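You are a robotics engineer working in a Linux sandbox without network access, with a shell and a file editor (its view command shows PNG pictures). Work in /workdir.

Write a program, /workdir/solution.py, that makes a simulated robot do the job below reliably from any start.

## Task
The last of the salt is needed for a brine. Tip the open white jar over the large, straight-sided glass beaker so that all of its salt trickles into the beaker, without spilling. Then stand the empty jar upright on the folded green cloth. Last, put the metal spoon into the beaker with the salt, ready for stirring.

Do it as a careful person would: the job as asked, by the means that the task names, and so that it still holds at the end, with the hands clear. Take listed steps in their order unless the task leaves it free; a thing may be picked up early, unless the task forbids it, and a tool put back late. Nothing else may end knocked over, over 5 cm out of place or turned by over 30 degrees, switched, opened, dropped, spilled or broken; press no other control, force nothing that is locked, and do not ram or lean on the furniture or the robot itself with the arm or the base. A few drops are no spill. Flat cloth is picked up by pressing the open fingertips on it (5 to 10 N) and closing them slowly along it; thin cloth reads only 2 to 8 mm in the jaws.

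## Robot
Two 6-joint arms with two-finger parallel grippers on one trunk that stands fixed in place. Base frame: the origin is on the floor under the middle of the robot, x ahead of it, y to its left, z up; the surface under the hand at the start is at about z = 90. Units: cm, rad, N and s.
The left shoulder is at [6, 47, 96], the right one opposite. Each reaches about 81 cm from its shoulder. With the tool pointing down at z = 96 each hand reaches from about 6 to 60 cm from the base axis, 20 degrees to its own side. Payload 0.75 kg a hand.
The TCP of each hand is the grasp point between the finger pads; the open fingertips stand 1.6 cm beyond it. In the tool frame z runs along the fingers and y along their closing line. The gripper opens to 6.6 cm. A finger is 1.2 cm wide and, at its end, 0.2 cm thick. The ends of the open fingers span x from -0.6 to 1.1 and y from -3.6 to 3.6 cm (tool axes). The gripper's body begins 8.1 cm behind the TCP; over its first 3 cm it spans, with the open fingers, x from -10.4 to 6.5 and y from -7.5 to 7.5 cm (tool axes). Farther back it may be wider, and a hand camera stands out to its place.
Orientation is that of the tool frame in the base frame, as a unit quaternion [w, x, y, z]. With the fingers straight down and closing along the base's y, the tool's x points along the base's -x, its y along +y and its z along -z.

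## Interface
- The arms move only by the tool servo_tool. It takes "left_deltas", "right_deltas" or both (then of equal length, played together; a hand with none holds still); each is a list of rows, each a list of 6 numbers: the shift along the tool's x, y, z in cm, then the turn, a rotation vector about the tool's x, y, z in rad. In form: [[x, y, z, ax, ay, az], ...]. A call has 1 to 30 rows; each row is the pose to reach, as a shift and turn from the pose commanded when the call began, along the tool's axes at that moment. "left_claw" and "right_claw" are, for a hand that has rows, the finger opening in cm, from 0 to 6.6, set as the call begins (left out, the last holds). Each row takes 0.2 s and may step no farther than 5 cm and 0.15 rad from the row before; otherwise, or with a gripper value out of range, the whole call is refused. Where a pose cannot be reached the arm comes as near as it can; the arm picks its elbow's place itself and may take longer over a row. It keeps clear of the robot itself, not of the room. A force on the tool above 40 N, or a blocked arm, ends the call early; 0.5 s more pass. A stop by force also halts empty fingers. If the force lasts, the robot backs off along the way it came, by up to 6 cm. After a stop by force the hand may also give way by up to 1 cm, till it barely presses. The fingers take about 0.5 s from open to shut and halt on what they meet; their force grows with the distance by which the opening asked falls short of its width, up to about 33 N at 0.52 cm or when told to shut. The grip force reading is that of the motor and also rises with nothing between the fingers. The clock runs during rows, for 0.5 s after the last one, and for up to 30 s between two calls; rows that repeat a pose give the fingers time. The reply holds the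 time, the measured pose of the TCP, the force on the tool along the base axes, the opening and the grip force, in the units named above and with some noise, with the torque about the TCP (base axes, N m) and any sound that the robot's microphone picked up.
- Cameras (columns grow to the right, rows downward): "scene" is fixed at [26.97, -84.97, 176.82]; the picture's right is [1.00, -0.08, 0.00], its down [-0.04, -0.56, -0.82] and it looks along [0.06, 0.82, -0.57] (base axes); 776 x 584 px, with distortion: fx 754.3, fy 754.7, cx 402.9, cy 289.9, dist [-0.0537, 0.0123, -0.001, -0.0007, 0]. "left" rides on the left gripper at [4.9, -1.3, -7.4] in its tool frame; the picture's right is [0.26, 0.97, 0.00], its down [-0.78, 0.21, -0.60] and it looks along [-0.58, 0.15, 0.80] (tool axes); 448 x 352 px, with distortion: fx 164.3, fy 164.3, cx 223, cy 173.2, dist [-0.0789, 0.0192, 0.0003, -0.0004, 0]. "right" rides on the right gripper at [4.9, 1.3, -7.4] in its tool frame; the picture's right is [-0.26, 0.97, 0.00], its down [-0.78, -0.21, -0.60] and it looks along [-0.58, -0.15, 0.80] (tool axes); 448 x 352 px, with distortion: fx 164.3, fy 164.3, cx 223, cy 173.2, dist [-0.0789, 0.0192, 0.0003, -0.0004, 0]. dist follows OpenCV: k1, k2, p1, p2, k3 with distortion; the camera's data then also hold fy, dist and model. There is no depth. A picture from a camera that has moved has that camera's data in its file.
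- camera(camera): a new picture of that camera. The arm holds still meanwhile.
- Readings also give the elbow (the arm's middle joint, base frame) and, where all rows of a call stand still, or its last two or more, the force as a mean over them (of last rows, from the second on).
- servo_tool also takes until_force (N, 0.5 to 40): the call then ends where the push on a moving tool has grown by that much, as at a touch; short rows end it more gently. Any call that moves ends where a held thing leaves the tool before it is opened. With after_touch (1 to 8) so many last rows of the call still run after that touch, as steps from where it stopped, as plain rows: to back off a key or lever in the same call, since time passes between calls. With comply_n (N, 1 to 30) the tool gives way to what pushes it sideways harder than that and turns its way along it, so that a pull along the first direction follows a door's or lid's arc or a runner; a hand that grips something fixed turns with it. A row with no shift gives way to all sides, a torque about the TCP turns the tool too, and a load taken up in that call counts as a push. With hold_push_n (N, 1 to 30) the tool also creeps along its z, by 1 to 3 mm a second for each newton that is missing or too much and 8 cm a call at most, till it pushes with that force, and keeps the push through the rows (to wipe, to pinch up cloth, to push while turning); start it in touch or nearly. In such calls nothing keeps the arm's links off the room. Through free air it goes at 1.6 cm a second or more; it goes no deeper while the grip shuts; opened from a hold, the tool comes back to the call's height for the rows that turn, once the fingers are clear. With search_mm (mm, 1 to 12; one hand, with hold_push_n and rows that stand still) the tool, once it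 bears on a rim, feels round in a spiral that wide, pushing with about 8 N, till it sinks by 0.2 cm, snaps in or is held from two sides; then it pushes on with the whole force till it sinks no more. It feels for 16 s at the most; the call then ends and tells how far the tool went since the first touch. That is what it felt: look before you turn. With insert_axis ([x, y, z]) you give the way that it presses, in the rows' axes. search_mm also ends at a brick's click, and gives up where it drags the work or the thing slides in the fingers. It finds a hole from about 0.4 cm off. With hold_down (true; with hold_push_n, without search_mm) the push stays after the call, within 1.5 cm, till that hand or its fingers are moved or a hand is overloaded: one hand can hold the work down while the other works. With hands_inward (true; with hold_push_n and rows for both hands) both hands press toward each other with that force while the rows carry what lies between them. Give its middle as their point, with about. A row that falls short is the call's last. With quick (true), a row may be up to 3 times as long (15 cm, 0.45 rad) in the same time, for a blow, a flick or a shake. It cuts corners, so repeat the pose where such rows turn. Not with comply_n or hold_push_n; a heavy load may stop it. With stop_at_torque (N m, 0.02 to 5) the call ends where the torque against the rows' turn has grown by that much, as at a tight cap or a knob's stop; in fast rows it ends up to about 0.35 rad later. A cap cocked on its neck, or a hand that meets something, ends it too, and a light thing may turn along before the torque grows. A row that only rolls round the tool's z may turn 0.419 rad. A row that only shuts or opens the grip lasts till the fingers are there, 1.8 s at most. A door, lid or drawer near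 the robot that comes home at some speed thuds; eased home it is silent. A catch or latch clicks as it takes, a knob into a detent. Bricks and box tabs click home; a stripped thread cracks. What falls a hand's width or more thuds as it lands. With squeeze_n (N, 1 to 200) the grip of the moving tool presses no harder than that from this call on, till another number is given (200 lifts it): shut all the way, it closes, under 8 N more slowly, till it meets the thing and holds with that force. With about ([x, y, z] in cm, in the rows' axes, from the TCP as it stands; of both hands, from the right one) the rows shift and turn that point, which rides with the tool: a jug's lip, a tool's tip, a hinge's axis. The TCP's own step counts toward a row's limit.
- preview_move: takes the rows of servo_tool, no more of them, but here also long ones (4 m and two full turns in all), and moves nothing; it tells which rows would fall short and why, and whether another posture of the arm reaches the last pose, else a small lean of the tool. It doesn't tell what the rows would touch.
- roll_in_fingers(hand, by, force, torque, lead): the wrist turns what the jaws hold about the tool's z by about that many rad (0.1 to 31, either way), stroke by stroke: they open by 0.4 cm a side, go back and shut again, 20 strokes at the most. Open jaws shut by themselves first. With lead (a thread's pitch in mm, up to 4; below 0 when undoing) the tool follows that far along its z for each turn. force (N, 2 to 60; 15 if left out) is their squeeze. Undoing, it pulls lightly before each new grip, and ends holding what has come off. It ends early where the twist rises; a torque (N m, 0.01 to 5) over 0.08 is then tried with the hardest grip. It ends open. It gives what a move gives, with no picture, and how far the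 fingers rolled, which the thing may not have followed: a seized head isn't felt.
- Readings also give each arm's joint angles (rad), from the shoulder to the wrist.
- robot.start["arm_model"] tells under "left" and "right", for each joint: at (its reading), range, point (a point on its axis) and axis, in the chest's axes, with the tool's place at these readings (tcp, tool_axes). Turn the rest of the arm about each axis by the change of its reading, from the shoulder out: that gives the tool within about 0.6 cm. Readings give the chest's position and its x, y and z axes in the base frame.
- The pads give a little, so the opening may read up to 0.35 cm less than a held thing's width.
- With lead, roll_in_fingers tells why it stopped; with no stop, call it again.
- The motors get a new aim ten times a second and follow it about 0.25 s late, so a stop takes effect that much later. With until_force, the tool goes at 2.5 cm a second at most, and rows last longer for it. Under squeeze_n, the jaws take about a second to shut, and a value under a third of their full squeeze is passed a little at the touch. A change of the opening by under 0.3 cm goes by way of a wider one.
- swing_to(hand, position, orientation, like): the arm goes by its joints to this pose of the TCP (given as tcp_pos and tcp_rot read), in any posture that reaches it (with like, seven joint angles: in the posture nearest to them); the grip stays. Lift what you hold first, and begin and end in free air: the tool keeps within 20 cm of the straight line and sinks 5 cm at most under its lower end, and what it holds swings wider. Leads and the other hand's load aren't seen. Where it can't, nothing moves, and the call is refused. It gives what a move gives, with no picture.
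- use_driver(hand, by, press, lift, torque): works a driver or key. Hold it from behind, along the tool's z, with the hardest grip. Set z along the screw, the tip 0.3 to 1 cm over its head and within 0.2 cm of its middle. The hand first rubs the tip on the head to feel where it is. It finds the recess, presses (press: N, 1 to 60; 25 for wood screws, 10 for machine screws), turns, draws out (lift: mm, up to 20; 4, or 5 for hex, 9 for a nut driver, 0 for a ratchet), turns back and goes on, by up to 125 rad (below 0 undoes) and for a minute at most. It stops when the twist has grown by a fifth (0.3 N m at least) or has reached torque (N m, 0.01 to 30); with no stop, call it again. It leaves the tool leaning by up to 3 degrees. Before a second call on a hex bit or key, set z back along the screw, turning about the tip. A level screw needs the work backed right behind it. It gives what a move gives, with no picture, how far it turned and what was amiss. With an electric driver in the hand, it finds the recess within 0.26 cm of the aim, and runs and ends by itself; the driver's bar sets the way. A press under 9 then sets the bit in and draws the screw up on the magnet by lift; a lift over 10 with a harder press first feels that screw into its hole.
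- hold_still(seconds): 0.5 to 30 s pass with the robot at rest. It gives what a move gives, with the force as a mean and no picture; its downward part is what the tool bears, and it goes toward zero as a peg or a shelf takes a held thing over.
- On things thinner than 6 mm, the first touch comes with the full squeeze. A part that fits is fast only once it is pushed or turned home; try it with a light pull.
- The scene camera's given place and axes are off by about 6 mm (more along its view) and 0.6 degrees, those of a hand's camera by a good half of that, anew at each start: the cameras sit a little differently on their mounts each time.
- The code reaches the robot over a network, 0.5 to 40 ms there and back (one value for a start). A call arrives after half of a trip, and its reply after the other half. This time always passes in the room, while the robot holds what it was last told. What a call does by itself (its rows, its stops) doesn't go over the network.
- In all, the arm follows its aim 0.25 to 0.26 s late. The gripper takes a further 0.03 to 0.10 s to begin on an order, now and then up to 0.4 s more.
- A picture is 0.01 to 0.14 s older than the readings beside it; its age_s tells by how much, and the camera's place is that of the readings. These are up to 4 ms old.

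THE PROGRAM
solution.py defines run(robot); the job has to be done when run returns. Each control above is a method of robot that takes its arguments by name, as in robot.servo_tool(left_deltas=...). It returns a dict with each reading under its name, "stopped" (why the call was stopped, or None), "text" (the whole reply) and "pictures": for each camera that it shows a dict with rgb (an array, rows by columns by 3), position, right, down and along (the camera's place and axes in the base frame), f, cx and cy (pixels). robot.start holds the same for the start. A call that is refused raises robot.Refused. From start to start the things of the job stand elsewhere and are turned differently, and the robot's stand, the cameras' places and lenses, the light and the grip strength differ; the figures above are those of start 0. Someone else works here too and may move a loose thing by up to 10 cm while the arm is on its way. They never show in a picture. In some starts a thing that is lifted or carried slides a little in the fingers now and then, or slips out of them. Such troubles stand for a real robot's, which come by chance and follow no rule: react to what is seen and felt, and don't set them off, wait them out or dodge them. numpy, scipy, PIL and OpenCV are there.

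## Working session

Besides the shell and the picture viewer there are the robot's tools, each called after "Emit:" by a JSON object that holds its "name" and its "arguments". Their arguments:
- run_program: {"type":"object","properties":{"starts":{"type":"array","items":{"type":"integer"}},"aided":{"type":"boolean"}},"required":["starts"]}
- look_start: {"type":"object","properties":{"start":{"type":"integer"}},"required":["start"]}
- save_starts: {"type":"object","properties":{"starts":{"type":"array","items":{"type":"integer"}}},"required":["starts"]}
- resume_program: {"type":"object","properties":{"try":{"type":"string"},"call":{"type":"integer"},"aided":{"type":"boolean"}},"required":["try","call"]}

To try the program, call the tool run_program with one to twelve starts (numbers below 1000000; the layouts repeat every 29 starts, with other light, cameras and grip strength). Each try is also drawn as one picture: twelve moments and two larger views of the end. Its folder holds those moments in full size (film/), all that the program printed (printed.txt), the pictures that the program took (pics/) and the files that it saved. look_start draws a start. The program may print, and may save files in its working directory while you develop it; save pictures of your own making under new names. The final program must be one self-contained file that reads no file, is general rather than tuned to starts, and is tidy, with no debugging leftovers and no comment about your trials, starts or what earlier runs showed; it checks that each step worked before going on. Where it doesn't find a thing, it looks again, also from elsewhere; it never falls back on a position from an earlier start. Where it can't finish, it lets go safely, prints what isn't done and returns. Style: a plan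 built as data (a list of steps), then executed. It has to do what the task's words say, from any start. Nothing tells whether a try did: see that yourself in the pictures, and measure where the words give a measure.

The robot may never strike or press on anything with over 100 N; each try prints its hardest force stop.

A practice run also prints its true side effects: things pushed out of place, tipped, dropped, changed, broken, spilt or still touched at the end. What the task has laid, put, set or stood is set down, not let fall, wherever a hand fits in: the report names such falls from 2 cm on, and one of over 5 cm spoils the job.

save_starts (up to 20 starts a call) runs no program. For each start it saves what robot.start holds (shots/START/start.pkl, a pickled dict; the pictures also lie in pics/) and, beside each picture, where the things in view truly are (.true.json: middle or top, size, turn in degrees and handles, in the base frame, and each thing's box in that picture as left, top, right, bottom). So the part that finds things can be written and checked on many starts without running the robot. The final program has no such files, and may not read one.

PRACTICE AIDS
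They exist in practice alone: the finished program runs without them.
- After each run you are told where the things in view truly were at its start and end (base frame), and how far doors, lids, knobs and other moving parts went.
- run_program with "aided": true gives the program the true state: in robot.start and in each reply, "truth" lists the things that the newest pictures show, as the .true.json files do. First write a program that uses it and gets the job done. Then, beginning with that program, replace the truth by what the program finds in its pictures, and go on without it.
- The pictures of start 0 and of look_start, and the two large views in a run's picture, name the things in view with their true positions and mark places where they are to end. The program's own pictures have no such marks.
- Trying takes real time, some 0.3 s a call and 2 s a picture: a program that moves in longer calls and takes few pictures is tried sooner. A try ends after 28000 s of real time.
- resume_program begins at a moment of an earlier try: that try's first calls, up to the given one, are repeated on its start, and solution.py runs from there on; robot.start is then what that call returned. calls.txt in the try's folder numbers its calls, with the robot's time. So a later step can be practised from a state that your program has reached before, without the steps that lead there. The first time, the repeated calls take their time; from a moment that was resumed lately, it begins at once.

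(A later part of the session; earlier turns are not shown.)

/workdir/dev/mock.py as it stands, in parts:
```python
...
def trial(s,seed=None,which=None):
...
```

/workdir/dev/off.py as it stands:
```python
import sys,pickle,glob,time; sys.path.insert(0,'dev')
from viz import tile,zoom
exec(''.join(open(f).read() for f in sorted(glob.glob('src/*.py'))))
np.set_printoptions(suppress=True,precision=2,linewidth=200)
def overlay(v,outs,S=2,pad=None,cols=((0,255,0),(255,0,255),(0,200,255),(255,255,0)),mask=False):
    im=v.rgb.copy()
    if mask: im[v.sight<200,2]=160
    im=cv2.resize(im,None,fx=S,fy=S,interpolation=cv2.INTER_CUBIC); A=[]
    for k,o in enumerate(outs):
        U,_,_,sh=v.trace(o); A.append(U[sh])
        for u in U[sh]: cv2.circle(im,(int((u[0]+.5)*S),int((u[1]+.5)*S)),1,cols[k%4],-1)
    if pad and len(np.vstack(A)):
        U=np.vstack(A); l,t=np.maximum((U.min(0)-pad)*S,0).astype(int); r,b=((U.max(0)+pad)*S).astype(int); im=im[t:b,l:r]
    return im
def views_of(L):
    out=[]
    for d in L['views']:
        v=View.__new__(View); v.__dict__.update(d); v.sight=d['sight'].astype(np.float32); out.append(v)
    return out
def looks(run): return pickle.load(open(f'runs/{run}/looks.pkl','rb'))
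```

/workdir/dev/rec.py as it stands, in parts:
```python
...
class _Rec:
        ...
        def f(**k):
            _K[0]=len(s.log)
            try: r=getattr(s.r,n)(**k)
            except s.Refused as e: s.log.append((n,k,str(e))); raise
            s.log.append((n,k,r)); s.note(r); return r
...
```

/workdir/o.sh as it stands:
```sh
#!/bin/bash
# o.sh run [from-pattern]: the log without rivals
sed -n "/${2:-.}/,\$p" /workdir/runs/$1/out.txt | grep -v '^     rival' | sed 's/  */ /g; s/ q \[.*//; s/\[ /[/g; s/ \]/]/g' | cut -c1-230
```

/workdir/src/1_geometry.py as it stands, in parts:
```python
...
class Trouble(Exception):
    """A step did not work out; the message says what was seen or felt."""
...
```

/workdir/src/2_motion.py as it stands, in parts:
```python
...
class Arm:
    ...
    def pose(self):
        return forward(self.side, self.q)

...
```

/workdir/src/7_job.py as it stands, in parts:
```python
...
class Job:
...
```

Emit:
{"name": "run_program", "arguments": {"starts": [0,7,8], "aided": true}}

```text
start 0: the program ran to its end; ended at 189 s after 110 calls; force stops 0; side effects: none; picture: runs/012_start0/film.png
truly, at the start (base frame, cm): salt jar middle [38.0, 25.0, 94.1], turned 26.0 degrees; large beaker middle [52.4, 7.1, 95.6], turned 95.0 degrees; folded cleaning cloth middle [34.5, 45.9, 91.0], turned -2.0 degrees; sample spoon middle [32.1, -2.5, 90.7], turned 4.0 degrees; analytical balance door middle [38.2, -40.2, 111.8], turned to 0.0 degrees (shut 0.0, open 100.0); analytical balance tare key middle [29.0, -45.0, 95.6], slid to -0.0 (shut 0.0, open 0.2); analytical balance middle [43.8, -40.0, 109.2], turned 0.0 degrees; plastic beaker middle [39.0, -78.0, 95.6], turned 100.0 degrees; lid middle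 [53.0, 21.9, 90.7], turned 0.0 degrees
truly, at the end (base frame, cm): salt jar middle [34.4, 45.8, 96.2], turned 70.0 degrees; large beaker middle [52.4, 7.1, 95.6], turned 95.0 degrees; folded cleaning cloth middle [34.5, 45.9, 91.0], turned -2.0 degrees; sample spoon middle [54.1, 7.9, 97.4], turned -169.0 degrees; lid middle [53.0, 21.9, 90.7], turned 0.0 degrees; analytical balance door middle [38.2, -40.2, 111.8], turned to 0.0 degrees (shut 0.0, open 100.0); analytical balance middle [43.8, -40.0, 109.2], turned 0.0 degrees
truly, parts that move: analytical balance door turns from 0 (shut) to 100 (open) degrees: 0 at the start, 0 to 0 on the way, 0 at the end; analytical balance tare key slides from 0 (shut) to 2 (open) mm: -0 at the start, -0 to -0 on the way, -0 at the end; analytical balance weighing pan slides from 0 (shut) to 1 (open) mm: -0 at the start, -0 to -0 on the way, -0 at the end; archive drawer slides from 0 (shut) to 380 (open) mm: 0 at the start, 0 to 0 on the way, 0 at the end
Done: the salt and the spoon are in the beaker, and the jar stands on the cloth.

start 7: the program ran to its end; ended at 247 s after 151 calls; force stops 0; side effects: none; picture: runs/012_start7/film.png
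truly, at the start (base frame, cm): salt jar middle [41.5, 1.0, 94.1], turned 96.0 degrees; large beaker middle [49.4, -12.9, 95.6], turned -126.0 degrees; folded cleaning cloth middle [43.3, 31.5, 91.0], turned -169.0 degrees; sample spoon middle [34.7, -16.8, 90.7], turned 137.0 degrees; analytical balance door middle [38.2, -40.2, 111.8], turned to 0.0 degrees (shut 0.0, open 100.0); analytical balance tare key middle [29.0, -45.0, 95.6], slid to -0.0 (shut 0.0, open 0.2); analytical balance middle [43.8, -40.0, 109.2], turned 0.0 degrees; analytical balance weighing pan middle [47.0, -40.0, 97.0], slid to -0.0 (shut 0.0, open 0.1); plastic beaker middle [39.0, -78.0, 95.6], turned 100.0 degrees; standards drawer middle [41.5, 33.3, 74.7], slid to 0.0 (shut 0.0, open 38.0)
truly, at the end (base frame, cm): salt jar middle [43.6, 30.9, 96.2], turned 152.0 degrees; large beaker middle [49.4, -12.9, 95.6], turned -126.0 degrees; folded cleaning cloth middle [43.3, 31.5, 91.0], turned -169.0 degrees; sample spoon middle [50.7, -12.2, 97.5], turned -165.0 degrees; analytical balance door middle [38.2, -40.2, 111.8], turned to 0.0 degrees (shut 0.0, open 100.0); lid middle [46.7, 10.0, 90.7], turned 0.0 degrees; analytical balance middle [43.8, -40.0, 109.2], turned 0.0 degrees; analytical balance weighing pan middle [47.0, -40.0, 97.0], slid to -0.0 (shut 0.0, open 0.1); analytical balance tare key middle [29.0, -45.0, 95.6], slid to -0.0 (shut 0.0, open 0.2)
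truly, parts that move: analytical balance door turns from 0 (shut) to 100 (open) degrees: 0 at the start, 0 to 0 on the way, 0 at the end; analytical balance tare key slides from 0 (shut) to 2 (open) mm: -0 at the start, -0 to -0 on the way, -0 at the end; analytical balance weighing pan slides from 0 (shut) to 1 (open) mm: -0 at the start, -0 to -0 on the way, -0 at the end; standards drawer slides from 0 (shut) to 380 (open) mm: 0 at the start, 0 to 0 on the way, 0 at the end; archive drawer slides from 0 (shut) to 380 (open) mm: 0 at the start, 0 to 0 on the way, 0 at the end
Done: the salt and the spoon are in the beaker, and the jar stands on the cloth.

start 8: the program ran to its end; ended at 245 s after 146 calls; force stops 0; side effects: none; picture: runs/012_start8/film.png
truly, at the start (base frame, cm): salt jar middle [34.4, 23.1, 94.1], turned 25.0 degrees; large beaker middle [49.7, 0.4, 95.6], turned 121.0 degrees; folded cleaning cloth middle [51.9, 37.5, 91.0], turned -172.0 degrees; sample spoon middle [39.7, -3.5, 90.7], turned -94.0 degrees; analytical balance door middle [38.2, -35.2, 111.8], turned to 0.0 degrees (shut 0.0, open 100.0); analytical balance tare key middle [29.0, -40.0, 95.6], slid to -0.0 (shut 0.0, open 0.2); plastic beaker middle [39.0, -73.0, 95.6], turned 100.0 degrees; analytical balance middle [43.8, -35.0, 109.2], turned 0.0 degrees; analytical balance weighing pan middle [47.0, -35.0, 97.0], slid to -0.0 (shut 0.0, open 0.1); standards drawer middle [41.5, 38.3, 74.7], slid to 0.0 (shut 0.0, open 38.0)
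truly, at the end (base frame, cm): salt jar middle [51.9, 36.9, 96.2], turned 22.0 degrees; large beaker middle [49.7, 0.4, 95.6], turned 121.0 degrees; folded cleaning cloth middle [51.9, 37.5, 91.0], turned -172.0 degrees; sample spoon middle [51.7, -0.5, 97.1], turned 132.0 degrees; analytical balance door middle [38.2, -35.2, 111.8], turned to 0.0 degrees (shut 0.0, open 100.0); analytical balance middle [43.8, -35.0, 109.2], turned 0.0 degrees; analytical balance weighing pan middle [47.0, -35.0, 97.0], slid to -0.0 (shut 0.0, open 0.1); lid middle [58.1, 15.0, 90.7], turned 0.0 degrees; analytical balance tare key middle [29.0, -40.0, 95.6], slid to -0.0 (shut 0.0, open 0.2); archive drawer middle [41.5, -21.5, 74.7], slid to 0.0 (shut 0.0, open 38.0)
truly, parts that move: analytical balance door turns from 0 (shut) to 100 (open) degrees: 0 at the start, 0 to 0 on the way, 0 at the end; analytical balance tare key slides from 0 (shut) to 2 (open) mm: -0 at the start, -0 to -0 on the way, -0 at the end; analytical balance weighing pan slides from 0 (shut) to 1 (open) mm: -0 at the start, -0 to -0 on the way, -0 at the end; standards drawer slides from 0 (shut) to 380 (open) mm: 0 at the start, 0 to 0 on the way, 0 at the end; archive drawer slides from 0 (shut) to 380 (open) mm: 0 at the start, 0 to 0 on the way, 0 at the end
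Done: the salt and the spoon are in the beaker, and the jar stands on the cloth.
```

```bash
cd /workdir && ./o.sh 012_start7 | grep -v '^> \(watch\|find\|make_way\)' | cut -c1-190
```

```text
> knows_bench
> survey
 l 3.5 [31.9 28.8 112.3] err [0.09 -0.08 -0.14]
 l 6.6 [26.1 14.5 116.8] err [0.04 -0.11 -0.2]
 l 10.4 [47.3 16.3 117.3] err [-0.01 0.11 0.05]
 look #7 srllll 2.1s | J20 [-0.2 -0.2 0.] s0.92 l1.02 l0.93 l0.85 | B22 [-0.1 -0.1 0.] s0.61 l0.55 | C [-0.1 -0.4] L [47. 10.]
 l 15.6 [37.3 6.3 106.4] err [0.08 0.02 0.25]
!! the right arm finds no clear route
!! the right arm finds no clear route
 r 20.9 [31.4 -27. 119.6] err [-0.06 0. -0.09]
 look #12 lr 0.3s | J20 [-0.1 -0.2 0.] l1.06 r0.76 | B22 [-0.1 -0.1 0.] l0.53 r0.59 | C [1.2 -2.] L [47. 10.]
> knows_bench
> salt_is_in_beaker
> take_jar_to_pour
 style left 5.7 [-1. 0.35 0.]
 style right 1.7 [-1. 0.52 0.]
> hold_jar left
> pick_up_jar left
 r 24.2 [31.2 -27.4 112.8] err [-0.01 -0.16 0.18]
 l 29.0 [36.2 7.4 100.8] err [-0.09 -0.06 0.05]
 look #19 slr 0.7s | J20 [-0.1 -0.2 0.] s0.93 l1.07 r0.78 | B22 [-0.1 -0.2 0.] s0.68 r0.57 | C [-0.2 -0.7] L [47. 10.]
 l 32.3 [39.1 4. 98.2] err [0.02 0.02 0.04]
 look #21 l 0.2s | J20 [-0.1 -0.2 0.] l1.01 | B22 [-0.1 -0.1 0.] | C False L False
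 l 34.0 [39. 3.9 97.9] err [-0.03 0.01 -0.2]
 l 35.5 [39. 3.9 98.6] err [0.01 0.04 0.43]
 l 37.0 [39. 3.9 97.9] err [0.02 0.03 -0.25]
 l 38.6 [39.1 3.9 98.3] err [0.04 -0.04 0.17]
 look #26 l 0.2s | J20 [-0.1 -0.2 0.] l1.04 | B22 [-0.1 -0.2 0.] | C False L False
 l 40.7 [40.9 1.6 98.2] err [0.02 -0.04 0.05]
 look #28 l 0.2s | J20 [-0.1 -0.2 0.] l1.10 | B22 [-0.2 -0.1 0.] | C False L False
> grip left jar 
 jaws 0 6.15 29.3
 l 44.7 [40.8 1.5 101.7] err [-0.12 -0.06 -0.09]
 look #33 slr 0.5s | J [-0. -0.2 0.1] held [-0.25 0. 0.95] [-0.99 0. -0.15] w6.15 | B22 [-0.1 -0.2 0.] s0.67 r0.58 | C False L False
> pour
 style left 5.9 [1. 0.35 0.]
 l 51.5 [49.9 -8.5 111.2] err [-0.06 0.02 -0.42]
 look #39 slr 0.5s | J [-0.1 -0.2 -0.1] held [-0.09 0. 1.06] [-0.99 0. -0.13] w6.11 | B22 [-0.1 -0.2 0.] s0.65 r0.58 | C [0.2 -0.9] L [47. 10.]
 l 53.6 [49.7 -8.7 111.8] err [-0.14 -0.1 0.05]
 l 56.9 [49.8 -10.4 108.4] err [0.01 0.05 0.28]
 look #44 slr 0.4s | J [-0.1 -0.3 0.] held [-0.16 0. 0.91] [-0.99 0. -0.17] w6.11 | B22 [-0.1 -0.2 0.] s0.69 r0.59 | C [0.1 -0.9] L [47. 10.]
 l 63.5 [48.5 -12.6 107.3] err [-0.14 -0.15 0.02]
 look #48 slr 0.9s | J [-0.1 -0.2 -0.1] held [-0.11 0. 1.02] [-0.99 0. -0.15] w6.09 | B22 [-0.1 -0.2 0.] s0.67 l0.79 r0.56 | C [0.1 -0.9] L False
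 l 72.5 [47.1 -13.3 105.2] err [-0.28 -0.17 -0.18]
 l 82.7 [49.8 -8.5 112.2] err [-0.03 0.03 0.42]
> salt_is_in_beaker
 look #55 slr 0.6s | J [0. -0.2 -0.1] held [-0.08 0. 1.02] [-0.99 0. -0.15] w6.08 | B22 [-0.1 -0.2 0.] s0.67 r0.61 | C [0.2 -0.8] L [47. 10.]
 speckle scene None
 speckle left None
 speckle right 3.78
> jar_is_on_cloth
> take_jar_to_stand
> hold_jar left
 look #58 slr 0.5s | J [0. -0.2 -0.1] held [-0.08 0. 1.02] [-0.99 0. -0.15] w6.08 | B22 [-0.1 -0.2 0.] s0.67 r0.61 | C [0.2 -0.7] L [47. 10.]
> stand_jar
> set_jar_down cloth
 l 89.9 [42.5 30.7 103.4] err [0.05 0.04 -0.01]
 look #62 slr 0.5s | J [-0.1 -0.1 0.] held [-0.08 0. 1.03] [-0.99 0. -0.14] w6.08 | B22 [-0.1 -0.2 0.] s0.67 r0.59 | C [-0.2 -0.9] L [46. 10.]
 l 92.1 [42.5 30.6 101.6] err [0.04 -0.12 -0.14]
 l 93.9 [42.4 30.7 100.6] err [-0.06 -0.04 -0.19]
 l 95.4 [42.5 30.6 100.4] err [0.03 -0.07 -0.04]
 l 97.0 [42.5 30.6 100.4] err [0.07 -0.06 0.22]
> release jar
> lose_hold jar
> back_off
 jaws 6.6 6.6 0.1
 l 100.4 [39.6 30.4 100.3] err [0.04 0.07 -0.1]
 l 102.3 [35.1 29.8 102.7] err [0.02 -0.09 -0.15]
> jar_is_on_cloth
 look #72 slr 0.5s | J24 [-0.2 -0.2 -0.1] s0.84 l1.10 | B22 [-0.2 -0.2 0.] s0.68 r0.61 | C [0.1 -0.8] L [47. 10.]
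> jar_is_empty
> jar_is_on_cloth
 l 109.5 [44.2 30.3 109.2] err [0.12 -0.06 -0.04]
 look #74 l 0.1s | J24 [-0.1 -0.2 -0.1] l0.95 | B22 [-0.2 -0.2 0.] | C False L False
 speckle left 1.0
> spoon_is_in_beaker
> take_spoon
> pick_up_spoon
 look #77 slr 4.9s | J24 [-0.2 -0.2 -0.1] s0.82 l0.95 | B22 [-0.2 -0.2 0.] s0.67 r0.60 | C [0. -0.4] L [47. 10.]
 r 117.6 [33.3 -19. 112.6] err [0.03 -0.11 0.05]
 look #81 slr 7.3s | J24 [-0.1 -0.2 -0.1] s0.81 l0.95 | B22 [-0.2 -0.2 0.] s0.74 r0.51 | S26 [-0.2 -0.2 0.] r0.75 | C [0. -0.4] L [48. 11.]
 l 133.2 [35.7 5.6 112.8] err [-0.04 0. 0.17]
 jaws 2.8 2.79 0.0
 r 139.1 [35.1 -17.8 96.8] err [0.06 -0.04 -0.01]
 look #87 slr 0.6s | J24 [-0.1 -0.2 -0.1] | B22 [-0.2 -0.2 0.] s0.67 l0.53 r0.85 | S26 [-0.1 -0.1 0.] l0.45 r0.78 | C False L [47. 10.]
 r 141.8 [35.1 -17.6 93.3] err [0.06 -0.01 -0.01]
 r 143.5 [35.1 -17.6 92.1] err [0.08 0. -0.12]
 r 145.1 [35.1 -17.6 91.9] err [0.08 0. -0.11]
 r 146.6 [35.1 -17.6 91.9] err [0.12 0.05 0.2]
 jaws 1.6 1.58 1.3
 r 149.4 [35.1 -17.6 91.7] err [0.09 0.01 0.21]
> grip right spoon 
 jaws 0 0.55 29.1
 r 153.3 [35.2 -17.6 95.7] err [0.15 -0.04 0.02]
 look #98 slr 0.6s | J24 [-0.2 -0.2 -0.1] | B22 [-0.2 -0.2 0.] s0.64 l0.52 r0.81 | S [-0.4 0.2 -0.] held [-1.6 0. 0.03] [-1. -0. 0.05] w0.55 | C False L [47. 10.]
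> lay_spoon_down
 l 159.8 [35.8 5.6 112.5] err [-0.01 0.04 -0.21]
 r 165.5 [35.7 -10.3 96.7] err [0. 0.11 0.07]
 look #103 slr 0.4s | J24 [-0.2 -0.2 -0.1] | B22 [-0.2 -0.2 0.] s0.67 l0.56 | S [0.6 0.2 0.1] held [-2.06 -0. 0.01] [-1. -0. 0.07] w0.55 | C False L [48. 10.]
 r 168.1 [35.4 -10.7 92.8] err [0.08 -0.03 -0.22]
 r 169.6 [35.3 -10.6 93.3] err [0.03 0.08 0.2]
 r 171.2 [35.2 -10.8 93.] err [-0.08 -0.08 -0.06]
 r 172.9 [35.4 -10.7 92.1] err [0.07 0.02 0.04]
 r 174.4 [35.3 -10.6 91.9] err [0. 0.1 0.17]
 r 176.0 [35.3 -10.6 91.9] err [0.02 0.07 0.44]
> release spoon
> lose_hold spoon
> back_off
 jaws 2.8 2.58 0.0
 r 179.6 [35.2 -10.8 95.4] err [-0.03 0.06 0.06]
 r 181.7 [34.4 -10.3 102.4] err [-0.14 0.01 0.09]
 jaws 6.6 6.56 0.0
> pick_up_spoon
 look #116 slr 1.9s | J24 [-0.2 -0.2 -0.1] | B22 [-0.2 -0.2 0.] s0.66 l0.55 r0.71 | S28 [-0.1 -0.2 0.] s0.58 l0.79 r0.68 | C False L [48. 10.]
 l 191.7 [41.1 8.4 112.6] err [0.01 0.01 -0.05]
 jaws 2.8 2.75 0.1
 r 200.9 [31. -13.4 96.6] err [0.05 -0.01 0.06]
 look #123 slr 0.5s | J24 [-0.2 -0.2 -0.1] | B22 [-0.2 -0.2 0.] s0.67 l0.48 | S28 [-0.1 -0.1 0.] l0.67 r0.68 | C False L [46. 10.]
 r 203.6 [30.9 -13.3 92.9] err [0.01 0.08 -0.]
 r 205.5 [30.8 -13.3 91.8] err [-0.07 0.08 -0.06]
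 r 207.1 [30.9 -13.4 91.8] err [0.02 0.02 0.17]
 r 208.6 [30.9 -13.3 91.8] err [0. 0.11 0.47]
 jaws 1.6 1.6 0.8
 r 211.7 [30.9 -13.2 91.7] err [-0. 0.23 0.45]
> grip right spoon 
 jaws 0 0.83 28.9
 r 215.5 [30.9 -13.1 95.8] err [-0.04 0.11 0.07]
 look #134 slr 0.4s | J24 [-0.2 -0.2 -0.1] | B22 [-0.2 -0.2 0.] s0.67 l0.51 | S [0.1 0.1 -0.3] held [-5.48 -0.03 0.47] [0.82 0.01 0.57] w0.83 | C False L [47. 10.]
> dip_spoon
 r 226.0 [48.6 -13.3 117.4] err [-0.05 -0.05 0.09]
 look #139 slr 0.4s | J24 [-0.2 -0.2 -0.1] | B22 [-0.2 -0.2 0.] s0.68 l0.51 | S [0.7 -0.3 -0.6] held [-5.88 -0.03 0.45] [0.78 0.01 0.62] w0.83 | C False L False
 r 228.1 [48.7 -13.3 117.9] err [-0.05 -0.09 0.08]
 r 232.5 [48.6 -13.2 104.7] err [-0.07 0.02 -0.23]
> release spoon
> lose_hold spoon
> back_off
 jaws 2.8 2.77 0.0
 r 236.2 [46.3 -13.9 106.7] err [0.03 -0.09 -0.02]
 r 238.3 [42.6 -14.9 111.8] err [0.01 -0.01 0.07]
 jaws 6.6 6.6 0.0
 r 241.8 [38.3 -13.2 109.7] err [-0.03 -0.1 -0.02]
> spoon_is_in_beaker
 look #149 slr 0.5s | J24 [-0.2 -0.2 -0.1] | B22 [-0.2 -0.2 0.] s0.63 l0.52 r0.56 | S [-0.6 -0.6 -6.8] | C False L [48. 10.]
 leaning_handle scene 0.0
 leaning_handle left 0.0
 leaning_handle right 0.84
> hands_are_clear
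> clear_hands
 l 244.8 [36.2 5.1 118.] err [-0.05 0.17 0.18]
 r 247.1 [31.8 -20.6 121.6] err [-0.02 -0.11 0.12]
> hands_are_clear
cpu 42.220953636
```

View /workdir/runs/012_start7/film.png

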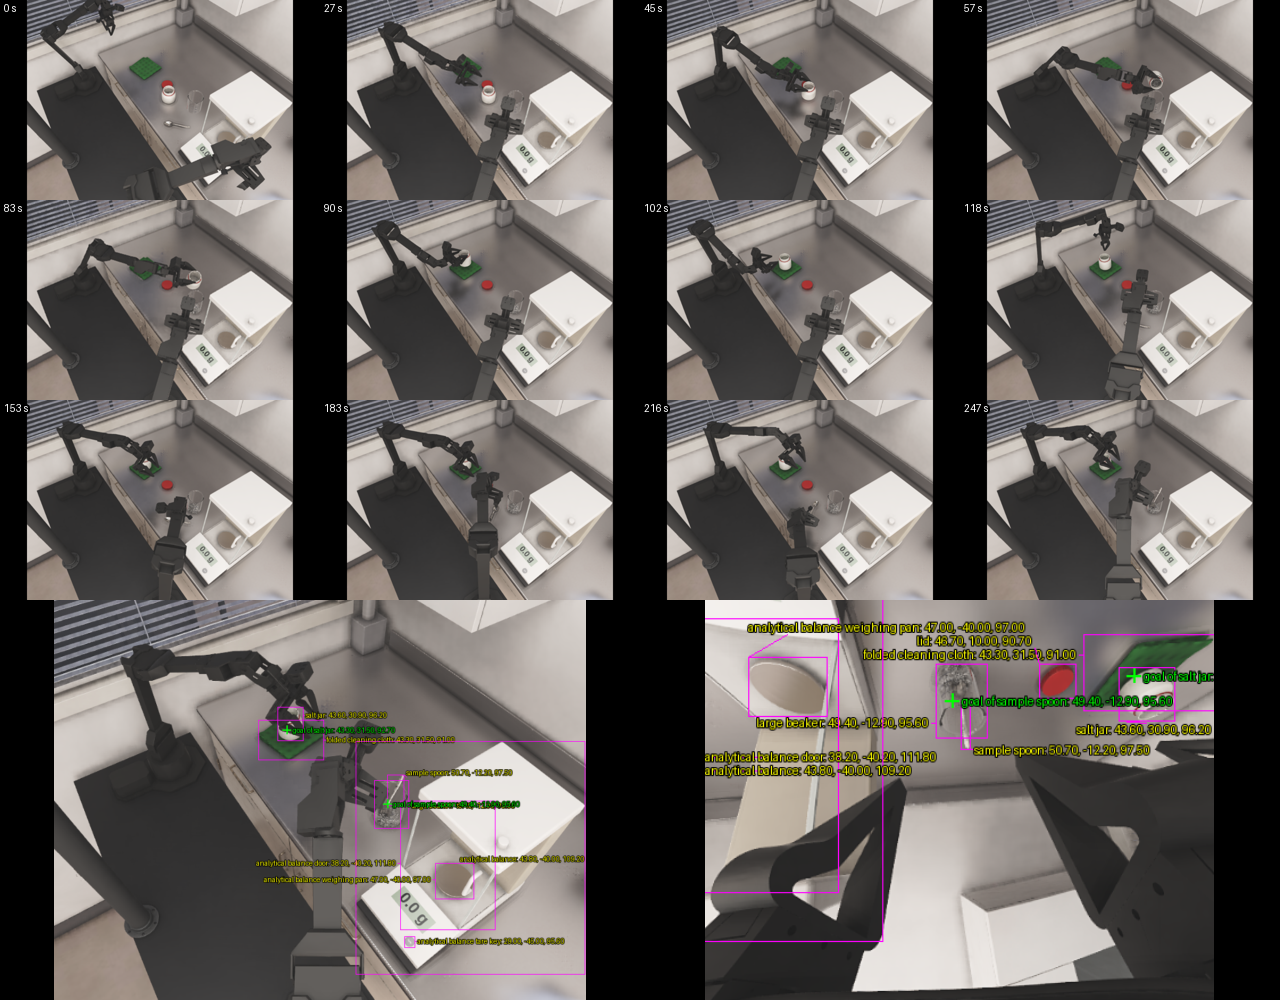

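```bash
cd /workdir && cat > dev/t.py <<'EOF'
import sys,traceback; __name__='x'; exec(open('dev/mock.py').read())
_i=Trouble.__init__; N=[0]
def ini(s,*a):
    _i(s,*a); st=[f'{f.name}' for f in traceback.extract_stack()[4:-1]]
    if 'watch' in st: return
    N[0]+=1
    if N[0]<8: print(a,st,J[0].right.q,J[0].right.pose[0],J[0].left.pose[0],file=sys.stderr)
Trouble.__init__=ini; J=[0]; _j=Job.__init__
def ji(j,r): _j(j,r); J[0]=j
Job.__init__=ji
for a in eval(sys.argv[1]): N[0]=0; print(trial(*a)[2],file=sys.stderr)
EOF
OMP_NUM_THREADS=1 python3 dev/t.py '[(16,),(13,1)]'; for r in 012_start0 012_start8; do ./o.sh $r | grep -e '!!' -e speckle -e leaning -e style -e 'jaws 0' | tr '\n' ';'; echo; done
```

```text
!! the right arm finds no clear route;!! the right arm finds no clear route; style left 1.5 [-1. 0.52 0.]; style right 1.0 [1. 0.52 0.]; jaws 0 6.14 33.5; style left 1.5 [1. 0.52 0.]; speckle scene None; speckle left None; speckle right 5.44; speckle left 0.84; jaws 0 0.82 32.9; leaning_handle scene 0.0; leaning_handle left 0.98;
 style left 1.5 [-1. 0.52 0.]; style right 1.5 [-1. 0.52 0.]; jaws 0 6.18 32.7; style left 1.6 [1. 0.52 0.]; speckle scene 10.43; speckle left 1.02; jaws 0 0.54 32.6; jaws 0 0.76 32.9; leaning_handle scene 0.0; leaning_handle left 1.0;("the right arm can't follow that path",) ['take_spoon', 'lay_spoon_down', 'release', 'back_off', 'glide', 'joint_path'] [ 0.93  0.81  0.67 -0.13  1.71  0.39] [40.88 -4.8  95.04] [ 47.65  13.57 112.67]
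16 None  t195 cpu11 lJ P6:20/0.0 rS -1.2/-0/-8 dipinf rS -5.2/30/-0 dip3 ["the right arm can't follow that path."] Done: th
('the right arm finds no clear route',) ['take_spoon', 'lay_spoon_down', 'begin', 'travel', 'route'] [ 0.65  0.5   1.2  -0.03  1.31  1.79] [ 47.84 -15.89  95.79] [ 32.79  13.86 106.6 ]
('the right arm finds no clear route',) ['take_spoon', 'lay_spoon_down', 'begin', 'travel', 'route'] [ 0.65  0.5   1.2  -0.03  1.31  1.79] [ 47.84 -15.89  95.79] [ 32.79  13.86 106.6 ]
('the right arm finds no clear route',) ['take_spoon', 'lay_spoon_down', 'begin', 'travel', 'route'] [ 0.65  0.5   1.2  -0.03  1.31  1.79] [ 47.84 -15.89  95.79] [ 32.79  13.86 106.6 ]
('the right arm finds no clear route',) ['take_spoon', 'lay_spoon_down', 'begin', 'travel', 'route'] [ 0.65  0.5   1.2  -0.03  1.31  1.79] [ 47.84 -15.89  95.79] [ 32.79  13.86 106.6 ]
('the right arm finds no clear route',) ['take_spoon', 'lay_spoon_down', 'begin', 'travel', 'route'] [ 0.65  0.5   1.2  -0.03  1.31  1.79] [ 47.84 -15.89  95.79] [ 32.79  13.86 106.6 ]
('the right arm has no clear way there',) ['take_spoon', 'lay_spoon_down', 'begin'] [ 0.65  0.5   1.2  -0.03  1.31  1.79] [ 47.84 -15.89  95.79] [ 32.79  13.86 106.6 ]
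('the right arm finds no clear route',) ['take_spoon', 'lay_spoon_down', 'begin', 'travel', 'route'] [ 0.65  0.5   1.2  -0.03  1.31  1.79] [ 47.84 -15.89  95.79] [ 32.79  13.86 106.6 ]
13 1 beaker->[39. -5.] t130 cpu53 lJ P1:30/0.0 rS -1.2/0/-8 dipinf ['the right arm has no clear way there.'] Not done
```

Emit:
{"name": "run_program", "arguments": {"starts": [3,10,16,20], "aided": true}}

```text
start 3: the program ran to its end; ended at 283 s after 199 calls; force stops 0; side effects: none; picture: runs/013_start3/film.png
truly, at the start (base frame, cm): salt jar middle [47.5, 11.7, 94.1], turned -178.0 degrees; large beaker middle [63.1, -9.1, 95.6], turned 128.0 degrees; folded cleaning cloth middle [54.9, 34.5, 91.0], turned 145.0 degrees; sample spoon middle [46.1, -7.7, 90.7], turned -127.0 degrees; analytical balance door middle [48.2, -40.2, 111.8], turned to 0.0 degrees (shut 0.0, open 100.0); analytical balance tare key middle [39.0, -45.0, 95.6], slid to -0.0 (shut 0.0, open 0.2); analytical balance middle [53.8, -40.0, 109.2], turned 0.0 degrees; analytical balance weighing pan middle [57.0, -40.0, 97.0], slid to -0.0 (shut 0.0, open 0.1); plastic beaker middle [49.0, -78.0, 95.6], turned 100.0 degrees
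truly, at the end (base frame, cm): salt jar middle [55.2, 33.9, 96.2], turned 144.0 degrees; large beaker middle [63.1, -9.1, 95.6], turned 128.0 degrees; folded cleaning cloth middle [54.9, 34.5, 91.0], turned 145.0 degrees; sample spoon middle [64.5, -10.3, 97.0], turned 176.0 degrees; analytical balance door middle [48.2, -40.2, 111.8], turned to 0.0 degrees (shut 0.0, open 100.0); lid middle [66.3, 10.0, 90.7], turned 0.0 degrees; analytical balance middle [53.8, -40.0, 109.2], turned 0.0 degrees; analytical balance weighing pan middle [57.0, -40.0, 97.0], slid to -0.0 (shut 0.0, open 0.1); analytical balance tare key middle [39.0, -45.0, 95.6], slid to -0.0 (shut 0.0, open 0.2)
truly, parts that move: analytical balance door turns from 0 (shut) to 100 (open) degrees: 0 at the start, 0 to 0 on the way, 0 at the end; analytical balance tare key slides from 0 (shut) to 2 (open) mm: -0 at the start, -0 to -0 on the way, -0 at the end; analytical balance weighing pan slides from 0 (shut) to 1 (open) mm: -0 at the start, -0 to -0 on the way, -0 at the end; standards drawer slides from 0 (shut) to 380 (open) mm: 0 at the start, 0 to 0 on the way, 0 at the end; archive drawer slides from 0 (shut) to 380 (open) mm: 0 at the start, 0 to 0 on the way, 0 at the end
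Done: the salt and the spoon are in the beaker, and the jar stands on the cloth.

start 10: the program ran to its end; ended at 185 s after 117 calls; force stops 0; side effects: none; picture: runs/013_start10/film.png
truly, at the start (base frame, cm): salt jar middle [39.2, 9.7, 94.1], turned -30.0 degrees; large beaker middle [56.6, 1.0, 95.6], turned -60.0 degrees; folded cleaning cloth middle [52.8, 38.8, 91.0], turned -66.0 degrees; sample spoon middle [36.6, -5.1, 90.7], turned -110.0 degrees; analytical balance door middle [38.2, -35.2, 111.8], turned to 0.0 degrees (shut 0.0, open 100.0); analytical balance tare key middle [29.0, -40.0, 95.6], slid to -0.0 (shut 0.0, open 0.2); plastic beaker middle [39.0, -73.0, 95.6], turned 100.0 degrees; analytical balance middle [43.8, -35.0, 109.2], turned 0.0 degrees; analytical balance weighing pan middle [47.0, -35.0, 97.0], slid to -0.0 (shut 0.0, open 0.1); standards drawer middle [41.5, 38.3, 74.7], slid to 0.0 (shut 0.0, open 38.0)
truly, at the end (base frame, cm): salt jar middle [52.2, 38.0, 96.2], turned 20.0 degrees; large beaker middle [56.6, 1.0, 95.6], turned -60.0 degrees; folded cleaning cloth middle [52.8, 38.8, 91.0], turned -66.0 degrees; sample spoon middle [58.7, 0.9, 97.0], turned 171.0 degrees; analytical balance door middle [38.2, -35.2, 111.8], turned to 0.0 degrees (shut 0.0, open 100.0); analytical balance middle [43.8, -35.0, 109.2], turned 0.0 degrees; analytical balance weighing pan middle [47.0, -35.0, 97.0], slid to -0.0 (shut 0.0, open 0.1); lid middle [58.4, 15.0, 90.7], turned 0.0 degrees; analytical balance tare key middle [29.0, -40.0, 95.6], slid to -0.0 (shut 0.0, open 0.2)
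truly, parts that move: analytical balance door turns from 0 (shut) to 100 (open) degrees: 0 at the start, 0 to 0 on the way, 0 at the end; analytical balance tare key slides from 0 (shut) to 2 (open) mm: -0 at the start, -0 to -0 on the way, -0 at the end; analytical balance weighing pan slides from 0 (shut) to 1 (open) mm: -0 at the start, -0 to -0 on the way, -0 at the end; standards drawer slides from 0 (shut) to 380 (open) mm: 0 at the start, 0 to 0 on the way, 0 at the end; archive drawer slides from 0 (shut) to 380 (open) mm: 0 at the start, 0 to 0 on the way, 0 at the end
Done: the salt and the spoon are in the beaker, and the jar stands on the cloth.

start 16: the program ran to its end; ended at 304 s after 190 calls; force stops 3, the hardest at 40 N; side effects: none; picture: runs/013_start16/film.png
truly, at the start (base frame, cm): salt jar middle [38.6, 19.3, 94.1], turned 16.0 degrees; large beaker middle [59.1, -6.4, 95.6], turned -3.0 degrees; folded cleaning cloth middle [44.4, 38.3, 91.0], turned -3.0 degrees; sample spoon middle [43.3, -2.4, 90.7], turned 147.0 degrees; analytical balance door middle [43.2, -40.2, 111.8], turned to 0.0 degrees (shut 0.0, open 100.0); analytical balance tare key middle [34.0, -45.0, 95.6], slid to -0.0 (shut 0.0, open 0.2); analytical balance middle [48.8, -40.0, 109.2], turned 0.0 degrees; analytical balance weighing pan middle [52.0, -40.0, 97.0], slid to -0.0 (shut 0.0, open 0.1); plastic beaker middle [44.0, -78.0, 95.6], turned 100.0 degrees
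truly, at the end (base frame, cm): salt jar middle [44.3, 38.1, 96.2], turned 37.0 degrees; large beaker middle [59.1, -6.4, 95.6], turned -3.0 degrees; folded cleaning cloth middle [44.4, 38.3, 91.0], turned -3.0 degrees; sample spoon middle [60.5, -6.7, 96.9], turned 178.0 degrees; analytical balance door middle [43.2, -40.2, 111.8], turned to 0.0 degrees (shut 0.0, open 100.0); analytical balance middle [48.8, -40.0, 109.2], turned 0.0 degrees; analytical balance weighing pan middle [52.0, -40.0, 97.0], slid to -0.0 (shut 0.0, open 0.1); lid middle [65.7, 10.0, 90.7], turned 0.0 degrees; analytical balance tare key middle [34.0, -45.0, 95.6], slid to -0.0 (shut 0.0, open 0.2)
truly, parts that move: analytical balance door turns from 0 (shut) to 100 (open) degrees: 0 at the start, 0 to 0 on the way, 0 at the end; analytical balance tare key slides from 0 (shut) to 2 (open) mm: -0 at the start, -0 to -0 on the way, -0 at the end; analytical balance weighing pan slides from 0 (shut) to 1 (open) mm: -0 at the start, -0 to -0 on the way, -0 at the end; standards drawer slides from 0 (shut) to 380 (open) mm: 0 at the start, 0 to 0 on the way, 0 at the end; archive drawer slides from 0 (shut) to 380 (open) mm: 0 at the start, 0 to 0 on the way, 0 at the end
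To put the spoon into the beaker: the spoon or the beaker is no longer where it was.
To put the spoon into the beaker: the right arm did not get there: stopped in row 3 (right hand): the force on the tool passed its limit at 40 N (the readings are from after the stop); the commanded pose is now the measured one.
To put the spoon into the beaker: the right arm did not get there: stopped in row 3 (right hand): the force on the tool passed its limit at 40 N (the readings are from after the stop); the commanded pose is now the measured one.
To put the spoon into the beaker: the right arm did not get there: stopped in row 3 (right hand): the force on the tool passed its limit at 40 N (the readings are from after the stop); the commanded pose is now the measured one.
To put the spoon into the beaker: the spoon has slipped out of the fingers.
Done: the salt and the spoon are in the beaker, and the jar stands on the cloth.

start 20: the program ran to its end; ended at 180 s after 116 calls; force stops 0; side effects: none; picture: runs/013_start20/film.png
truly, at the start (base frame, cm): salt jar middle [46.4, 1.0, 94.1], turned -20.0 degrees; large beaker middle [54.9, -12.2, 95.6], turned -144.0 degrees; folded cleaning cloth middle [49.1, 18.6, 91.0], turned -97.0 degrees; sample spoon middle [35.2, -11.2, 90.7], turned 89.0 degrees; analytical balance door middle [43.2, -40.2, 111.8], turned to 0.0 degrees (shut 0.0, open 100.0); analytical balance tare key middle [34.0, -45.0, 95.6], slid to -0.0 (shut 0.0, open 0.2); analytical balance middle [48.8, -40.0, 109.2], turned 0.0 degrees; analytical balance weighing pan middle [52.0, -40.0, 97.0], slid to -0.0 (shut 0.0, open 0.1); plastic beaker middle [44.0, -78.0, 95.6], turned 100.0 degrees
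truly, at the end (base frame, cm): salt jar middle [49.1, 18.5, 96.2], turned -4.0 degrees; large beaker middle [54.9, -12.2, 95.6], turned -144.0 degrees; folded cleaning cloth middle [49.1, 18.6, 91.0], turned -97.0 degrees; sample spoon middle [56.5, -11.8, 96.9], turned -153.0 degrees; analytical balance door middle [43.2, -40.2, 111.8], turned to 0.0 degrees (shut 0.0, open 100.0); lid middle [58.0, 2.3, 90.7], turned 0.0 degrees; analytical balance middle [48.8, -40.0, 109.2], turned 0.0 degrees; analytical balance weighing pan middle [52.0, -40.0, 97.0], slid to -0.0 (shut 0.0, open 0.1); analytical balance tare key middle [34.0, -45.0, 95.6], slid to -0.0 (shut 0.0, open 0.2)
truly, parts that move: analytical balance door turns from 0 (shut) to 100 (open) degrees: 0 at the start, 0 to 0 on the way, 0 at the end; analytical balance tare key slides from 0 (shut) to 2 (open) mm: -0 at the start, -0 to -0 on the way, -0 at the end; analytical balance weighing pan slides from 0 (shut) to 1 (open) mm: -0 at the start, -0 to -0 on the way, -0 at the end; standards drawer slides from 0 (shut) to 380 (open) mm: 0 at the start, 0 to 0 on the way, 0 at the end; archive drawer slides from 0 (shut) to 380 (open) mm: 0 at the start, 0 to 0 on the way, 0 at the end
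Done: the salt and the spoon are in the beaker, and the jar stands on the cloth.
```

```bash
cd /workdir && sed -n '/take_spoon/,$p' runs/013_start16/out.txt | grep -v '^     rival' | grep -v '^> \(watch\|find\|make_way\)' | sed 's/  */ /g; s/\[ /[/g; s/ \]/]/g; s/| J.*| B/| B/; s/| C.*//' | cut -c1-190
```

```text
> take_spoon
> pick_up_spoon
 look #82 slr 5.3s | B22 [0.2 0. 0.] s0.78 r0.53 
 r 133.4 [33.2 -19. 112.5] err [-0.04 -0.03 -0.11] q [0.8 -0.11 1.52 0. 1.39 -0.]
 look #86 slr 5.8s | B22 [0.2 -0. 0.] s0.78 r0.55 
 l 142.5 [33.9 15.4 112.6] err [0.2 0.09 0.01] q [-0.85 -0.01 1.4 0. 1.4 -0.]
 look #90 slr 5.8s | B22 [0.2 -0. 0.] s0.78 l0.40 r0.57 
 r 150.7 [46.6 -12.5 112.7] err [-0.05 -0.24 0.14] q [0.71 0.46 0.73 -0.01 1.6 0.]
 look #94 slr 6.4s | B22 [0.2 -0. 0.] s0.77 r0.66 | S26 [0.3 0.1 0.] s0.77 l0.64 r0.84 
 l 162.5 [47.7 13.6 112.6] err [-0.12 0.07 -0.02] q [-0.54 0.14 1.39 -0.47 0.9 0.67]
 jaws 2.8 2.81 0.1
 r 169.0 [44.4 -2.8 97.] err [0.16 0.13 0.1] q [0.85 0.82 0.59 0.03 1.58 -1.74]
 look #100 slr 2.0s | B22 [0.2 -0. 0.] s0.76 l0.59 | S28 [1.9 -1.3 0.] s0.46 l0.73 r0.67 
!! the spoon or the beaker is no longer where it was
> recover
> spoon_is_in_beaker
> take_spoon
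> pick_up_spoon
 look #103 slr 2.1s | B22 [0.2 -0. 0.] s0.75 l0.57 | S28 [0.7 -0.5 0.] s0.46 l0.88 r0.74 
!! the right arm did not get there: stopped in row 3 (right hand): the force on the tool passed its limit at 40 N (the readings are from after the stop); the commanded pose is now the measur
> recover
> spoon_is_in_beaker
> take_spoon
> pick_up_spoon
 look #107 slr 2.2s | B22 [0.2 -0.1 0.] s0.76 l0.55 | S28 [0.4 -0.2 0.] s0.65 l0.87 r0.73 
!! the right arm did not get there: stopped in row 3 (right hand): the force on the tool passed its limit at 40 N (the readings are from after the stop); the commanded pose is now the measur
> recover
> spoon_is_in_beaker
> take_spoon
> pick_up_spoon
 look #112 slr 0.5s | B22 [0.2 -0.1 0.] s0.75 l0.56 | S28 [0.3 -0.1 0.] s0.67 l0.89 r0.81 
!! the right arm did not get there: stopped in row 3 (right hand): the force on the tool passed its limit at 40 N (the readings are from after the stop); the commanded pose is now the measur
> recover
> spoon_is_in_beaker
> take_spoon
> pick_up_spoon
 look #117 slr 0.6s | B22 [0.2 -0.1 0.] s0.75 l0.55 | S28 [0.3 0. 0.] s0.69 l0.87 r0.75 
 r 197.2 [37.9 -15.1 112.8] err [-0.08 0.06 0.17] q [0.96 -0.14 1.72 -0.55 0.88 0.78]
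 jaws 2.8 2.81 0.0
 l 201.5 [49.4 2.2 96.8] err [-0.23 0.26 -0.08] q [-0.84 0.65 0.99 0.14 1.01 -0.28]
 look #124 slr 0.5s | B22 [0.2 -0. 0.] s0.76 l0.69 r0.49 | S28 [0.2 0.1 0.] s0.58 l0.78 r0.74 
 l 204.2 [49.5 2.1 93.] err [-0.06 0.15 -0.21] q [-0.84 0.67 1.07 0.16 0.9 -0.3]
 l 205.7 [49.5 2. 93.] err [-0.14 0. -0.29] q [-0.84 0.67 1.08 0.15 0.89 -0.31]
 l 207.2 [49.6 1.9 93.3] err [0.05 -0.04 0.09] q [-0.84 0.67 1.07 0.15 0.89 -0.3]
 l 209.1 [49.6 2.1 92.3] err [-0. 0.08 0.04] q [-0.84 0.68 1.1 0.16 0.86 -0.31]
 l 210.7 [49.6 2. 92.1] err [-0.03 -0.02 0.13] q [-0.84 0.68 1.1 0.15 0.86 -0.31]
 l 212.2 [49.6 2. 91.8] err [0.01 0.06 0.19] q [-0.84 0.68 1.11 0.16 0.85 -0.31]
 l 213.7 [49.6 1.9 91.9] err [0.03 -0.05 0.53] q [-0.84 0.68 1.11 0.16 0.83 -0.32]
 jaws 1.6 1.7 2.6
 l 217.0 [49.6 2. 91.9] err [0.03 0.04 0.55] q [-0.84 0.68 1.1 0.16 0.85 -0.31]
> grip left spoon 
 jaws 0 0.53 33.2
 l 220.8 [49.6 2. 96.1] err [-0.01 -0.04 0.19] q [-0.84 0.65 1.01 0.14 0.96 -0.29]
 look #138 slr 0.4s | B22 [0.2 -0.1 0.] s0.75 r0.51 | S [0.7 -0.4 -0.3] held [-0.58 -0. 0.44] [0.95 0. -0.31] w0.51 
> lay_spoon_down
 r 225.3 [37.9 -15.3 112.6] err [-0.09 -0.07 -0.04] q [0.96 -0.14 1.72 -0.54 0.89 0.77]
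 l 228.7 [41.9 4.7 97.] err [-0.06 0.14 -0.09] q [-0.79 0.57 1.07 -0.22 1.29 0.83]
 look #143 slr 0.4s | B22 [0.2 -0.1 0.] s0.77 r0.53 | S [0.1 -0.4 -0.5] held [-0.78 -0. 0.45] [0.94 0. -0.34] w0.51 
 l 231.2 [42. 4.7 93.3] err [-0. 0.2 -0.24] q [-0.78 0.58 1.19 -0.27 1.15 0.88]
 l 232.8 [42. 4.5 93.6] err [-0.02 0.09 0.05] q [-0.78 0.57 1.19 -0.27 1.14 0.88]
 l 234.7 [42. 4.5 92.6] err [-0.05 0.08 0.12] q [-0.78 0.58 1.21 -0.28 1.11 0.89]
 l 236.2 [42. 4.4 92.5] err [0.02 -0.1 0.32] q [-0.78 0.58 1.21 -0.28 1.11 0.89]
> release spoon
> lose_hold spoon
> back_off
 jaws 2.8 2.85 0.0
 l 240.7 [41.9 5.7 95.6] err [-0.06 0.11 0.01] q [-0.76 0.52 1.21 -0.27 1.18 0.88]
 l 242.9 [41.8 7.5 102.2] err [-0.1 0.09 0.02] q [-0.74 0.45 1.1 -0.26 1.36 0.87]
 jaws 6.6 6.6 0.0
> pick_up_spoon
 look #154 slr 6.3s | B22 [0.1 -0.1 0.] s0.77 r0.57 | S30 [-0.1 0.1 0.] s0.50 l0.56 
 l 256.6 [43. 9.8 112.7] err [-0.02 -0.06 0.04] q [-0.79 0.06 1.5 -0. 0.75 0.01]
 jaws 2.8 2.81 0.0
 r 263.5 [41.4 -0.9 96.5] err [0.03 -0.11 0.01] q [0.81 0.54 1.19 0.39 1.03 2.29]
 look #160 slr 0.4s | B22 [0.1 -0.1 0.] s0.77 l0.42 | S30 [-0. 0.1 0.] r0.73 
 r 266.1 [41.8 -1. 92.9] err [0.03 -0.16 0.02] q [0.79 0.59 1.23 0.43 0.98 2.18]
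 r 268.0 [41.8 -0.8 91.9] err [0.08 0.06 0.05] q [0.79 0.6 1.24 0.44 0.95 2.18]
 r 269.5 [41.8 -0.8 91.6] err [0.1 0.06 0.04] q [0.79 0.61 1.25 0.45 0.94 2.16]
 r 271.1 [41.9 -0.8 91.6] err [0.16 0.01 0.28] q [0.79 0.61 1.25 0.45 0.94 2.16]
 jaws 1.6 1.62 2.6
 r 274.1 [41.8 -0.8 91.6] err [0.06 0.06 0.29] q [0.79 0.61 1.25 0.45 0.94 2.16]
> grip right spoon 
 jaws 0 0.75 32.7
 r 278.0 [41.8 -0.8 95.4] err [0.05 -0.02 -0.15] q [0.79 0.57 1.17 0.41 1.04 2.22]
 look #171 slr 0.4s | B22 [0.1 -0.1 0.] s0.77 l0.44 | S [0.1 1.4 -1.4] held [-6.41 0. 0.03] [0.72 -0. 0.7] w0.75 
> dip_spoon
 r 286.4 [56.5 -8.2 118.4] err [-0.08 -0.18 0.3] q [0.7 0.44 0.85 -0.2 0.86 0.22]
!! the spoon has slipped out of the fingers
> recover
> lose_hold spoon
> back_off
 jaws 2.8 2.84 0.1
 r 290.2 [53.9 -9.6 120.] err [-0.2 -0. 0.05] q [0.72 0.33 0.97 -0.21 0.86 0.24]
 r 292.3 [50.4 -11.7 124.5] err [-0.06 -0.08 0.06] q [0.73 0.22 0.97 -0.21 0.97 0.23]
 jaws 6.6 6.59 0.0
> spoon_is_in_beaker
 look #180 slr 0.4s | B22 [0.2 -0.1 0.] s0.74 | S [-1.8 -0.2 -6.2] 
 leaning_handle scene 0.0
 leaning_handle left 0.0
 leaning_handle right 0.14
 r 296.9 [52.2 -12. 106.4] err [-0.1 -0.18 0.09] q [0.65 0.44 1.03 0. 1.15 -0.]
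 look #184 slr 0.4s | B22 [0.1 -0.1 0.] s0.73 r0.72 | S [-1.7 -0.2 -6.2] 
 leaning_handle scene 0.0
 leaning_handle left 0.0
 leaning_handle right 0.49
 r 299.3 [52.3 -11.9 108.8] err [0.04 -0.09 0.2] q [0.65 0.55 0.73 -0. 1.42 -0.]
 look #188 slr 0.4s | B22 [0.2 -0. 0.] s0.74 l0.40 r0.69 | S [-1.7 -0.2 -6.2] 
 leaning_handle scene 0.0
 leaning_handle left 0.0
 leaning_handle right 0.83
> hands_are_clear
> clear_hands
 l 301.8 [43.4 9.5 117.8] err [-0.18 0.23 -0.1] q [-0.79 0.13 1.2 0. 1.03 0.]
 r 303.9 [47.1 -15.6 118.4] err [-0.12 -0.01 0.22] q [0.65 0.21 1. 0. 1.32 0.]
> hands_are_clear
cpu 70.615029881
```

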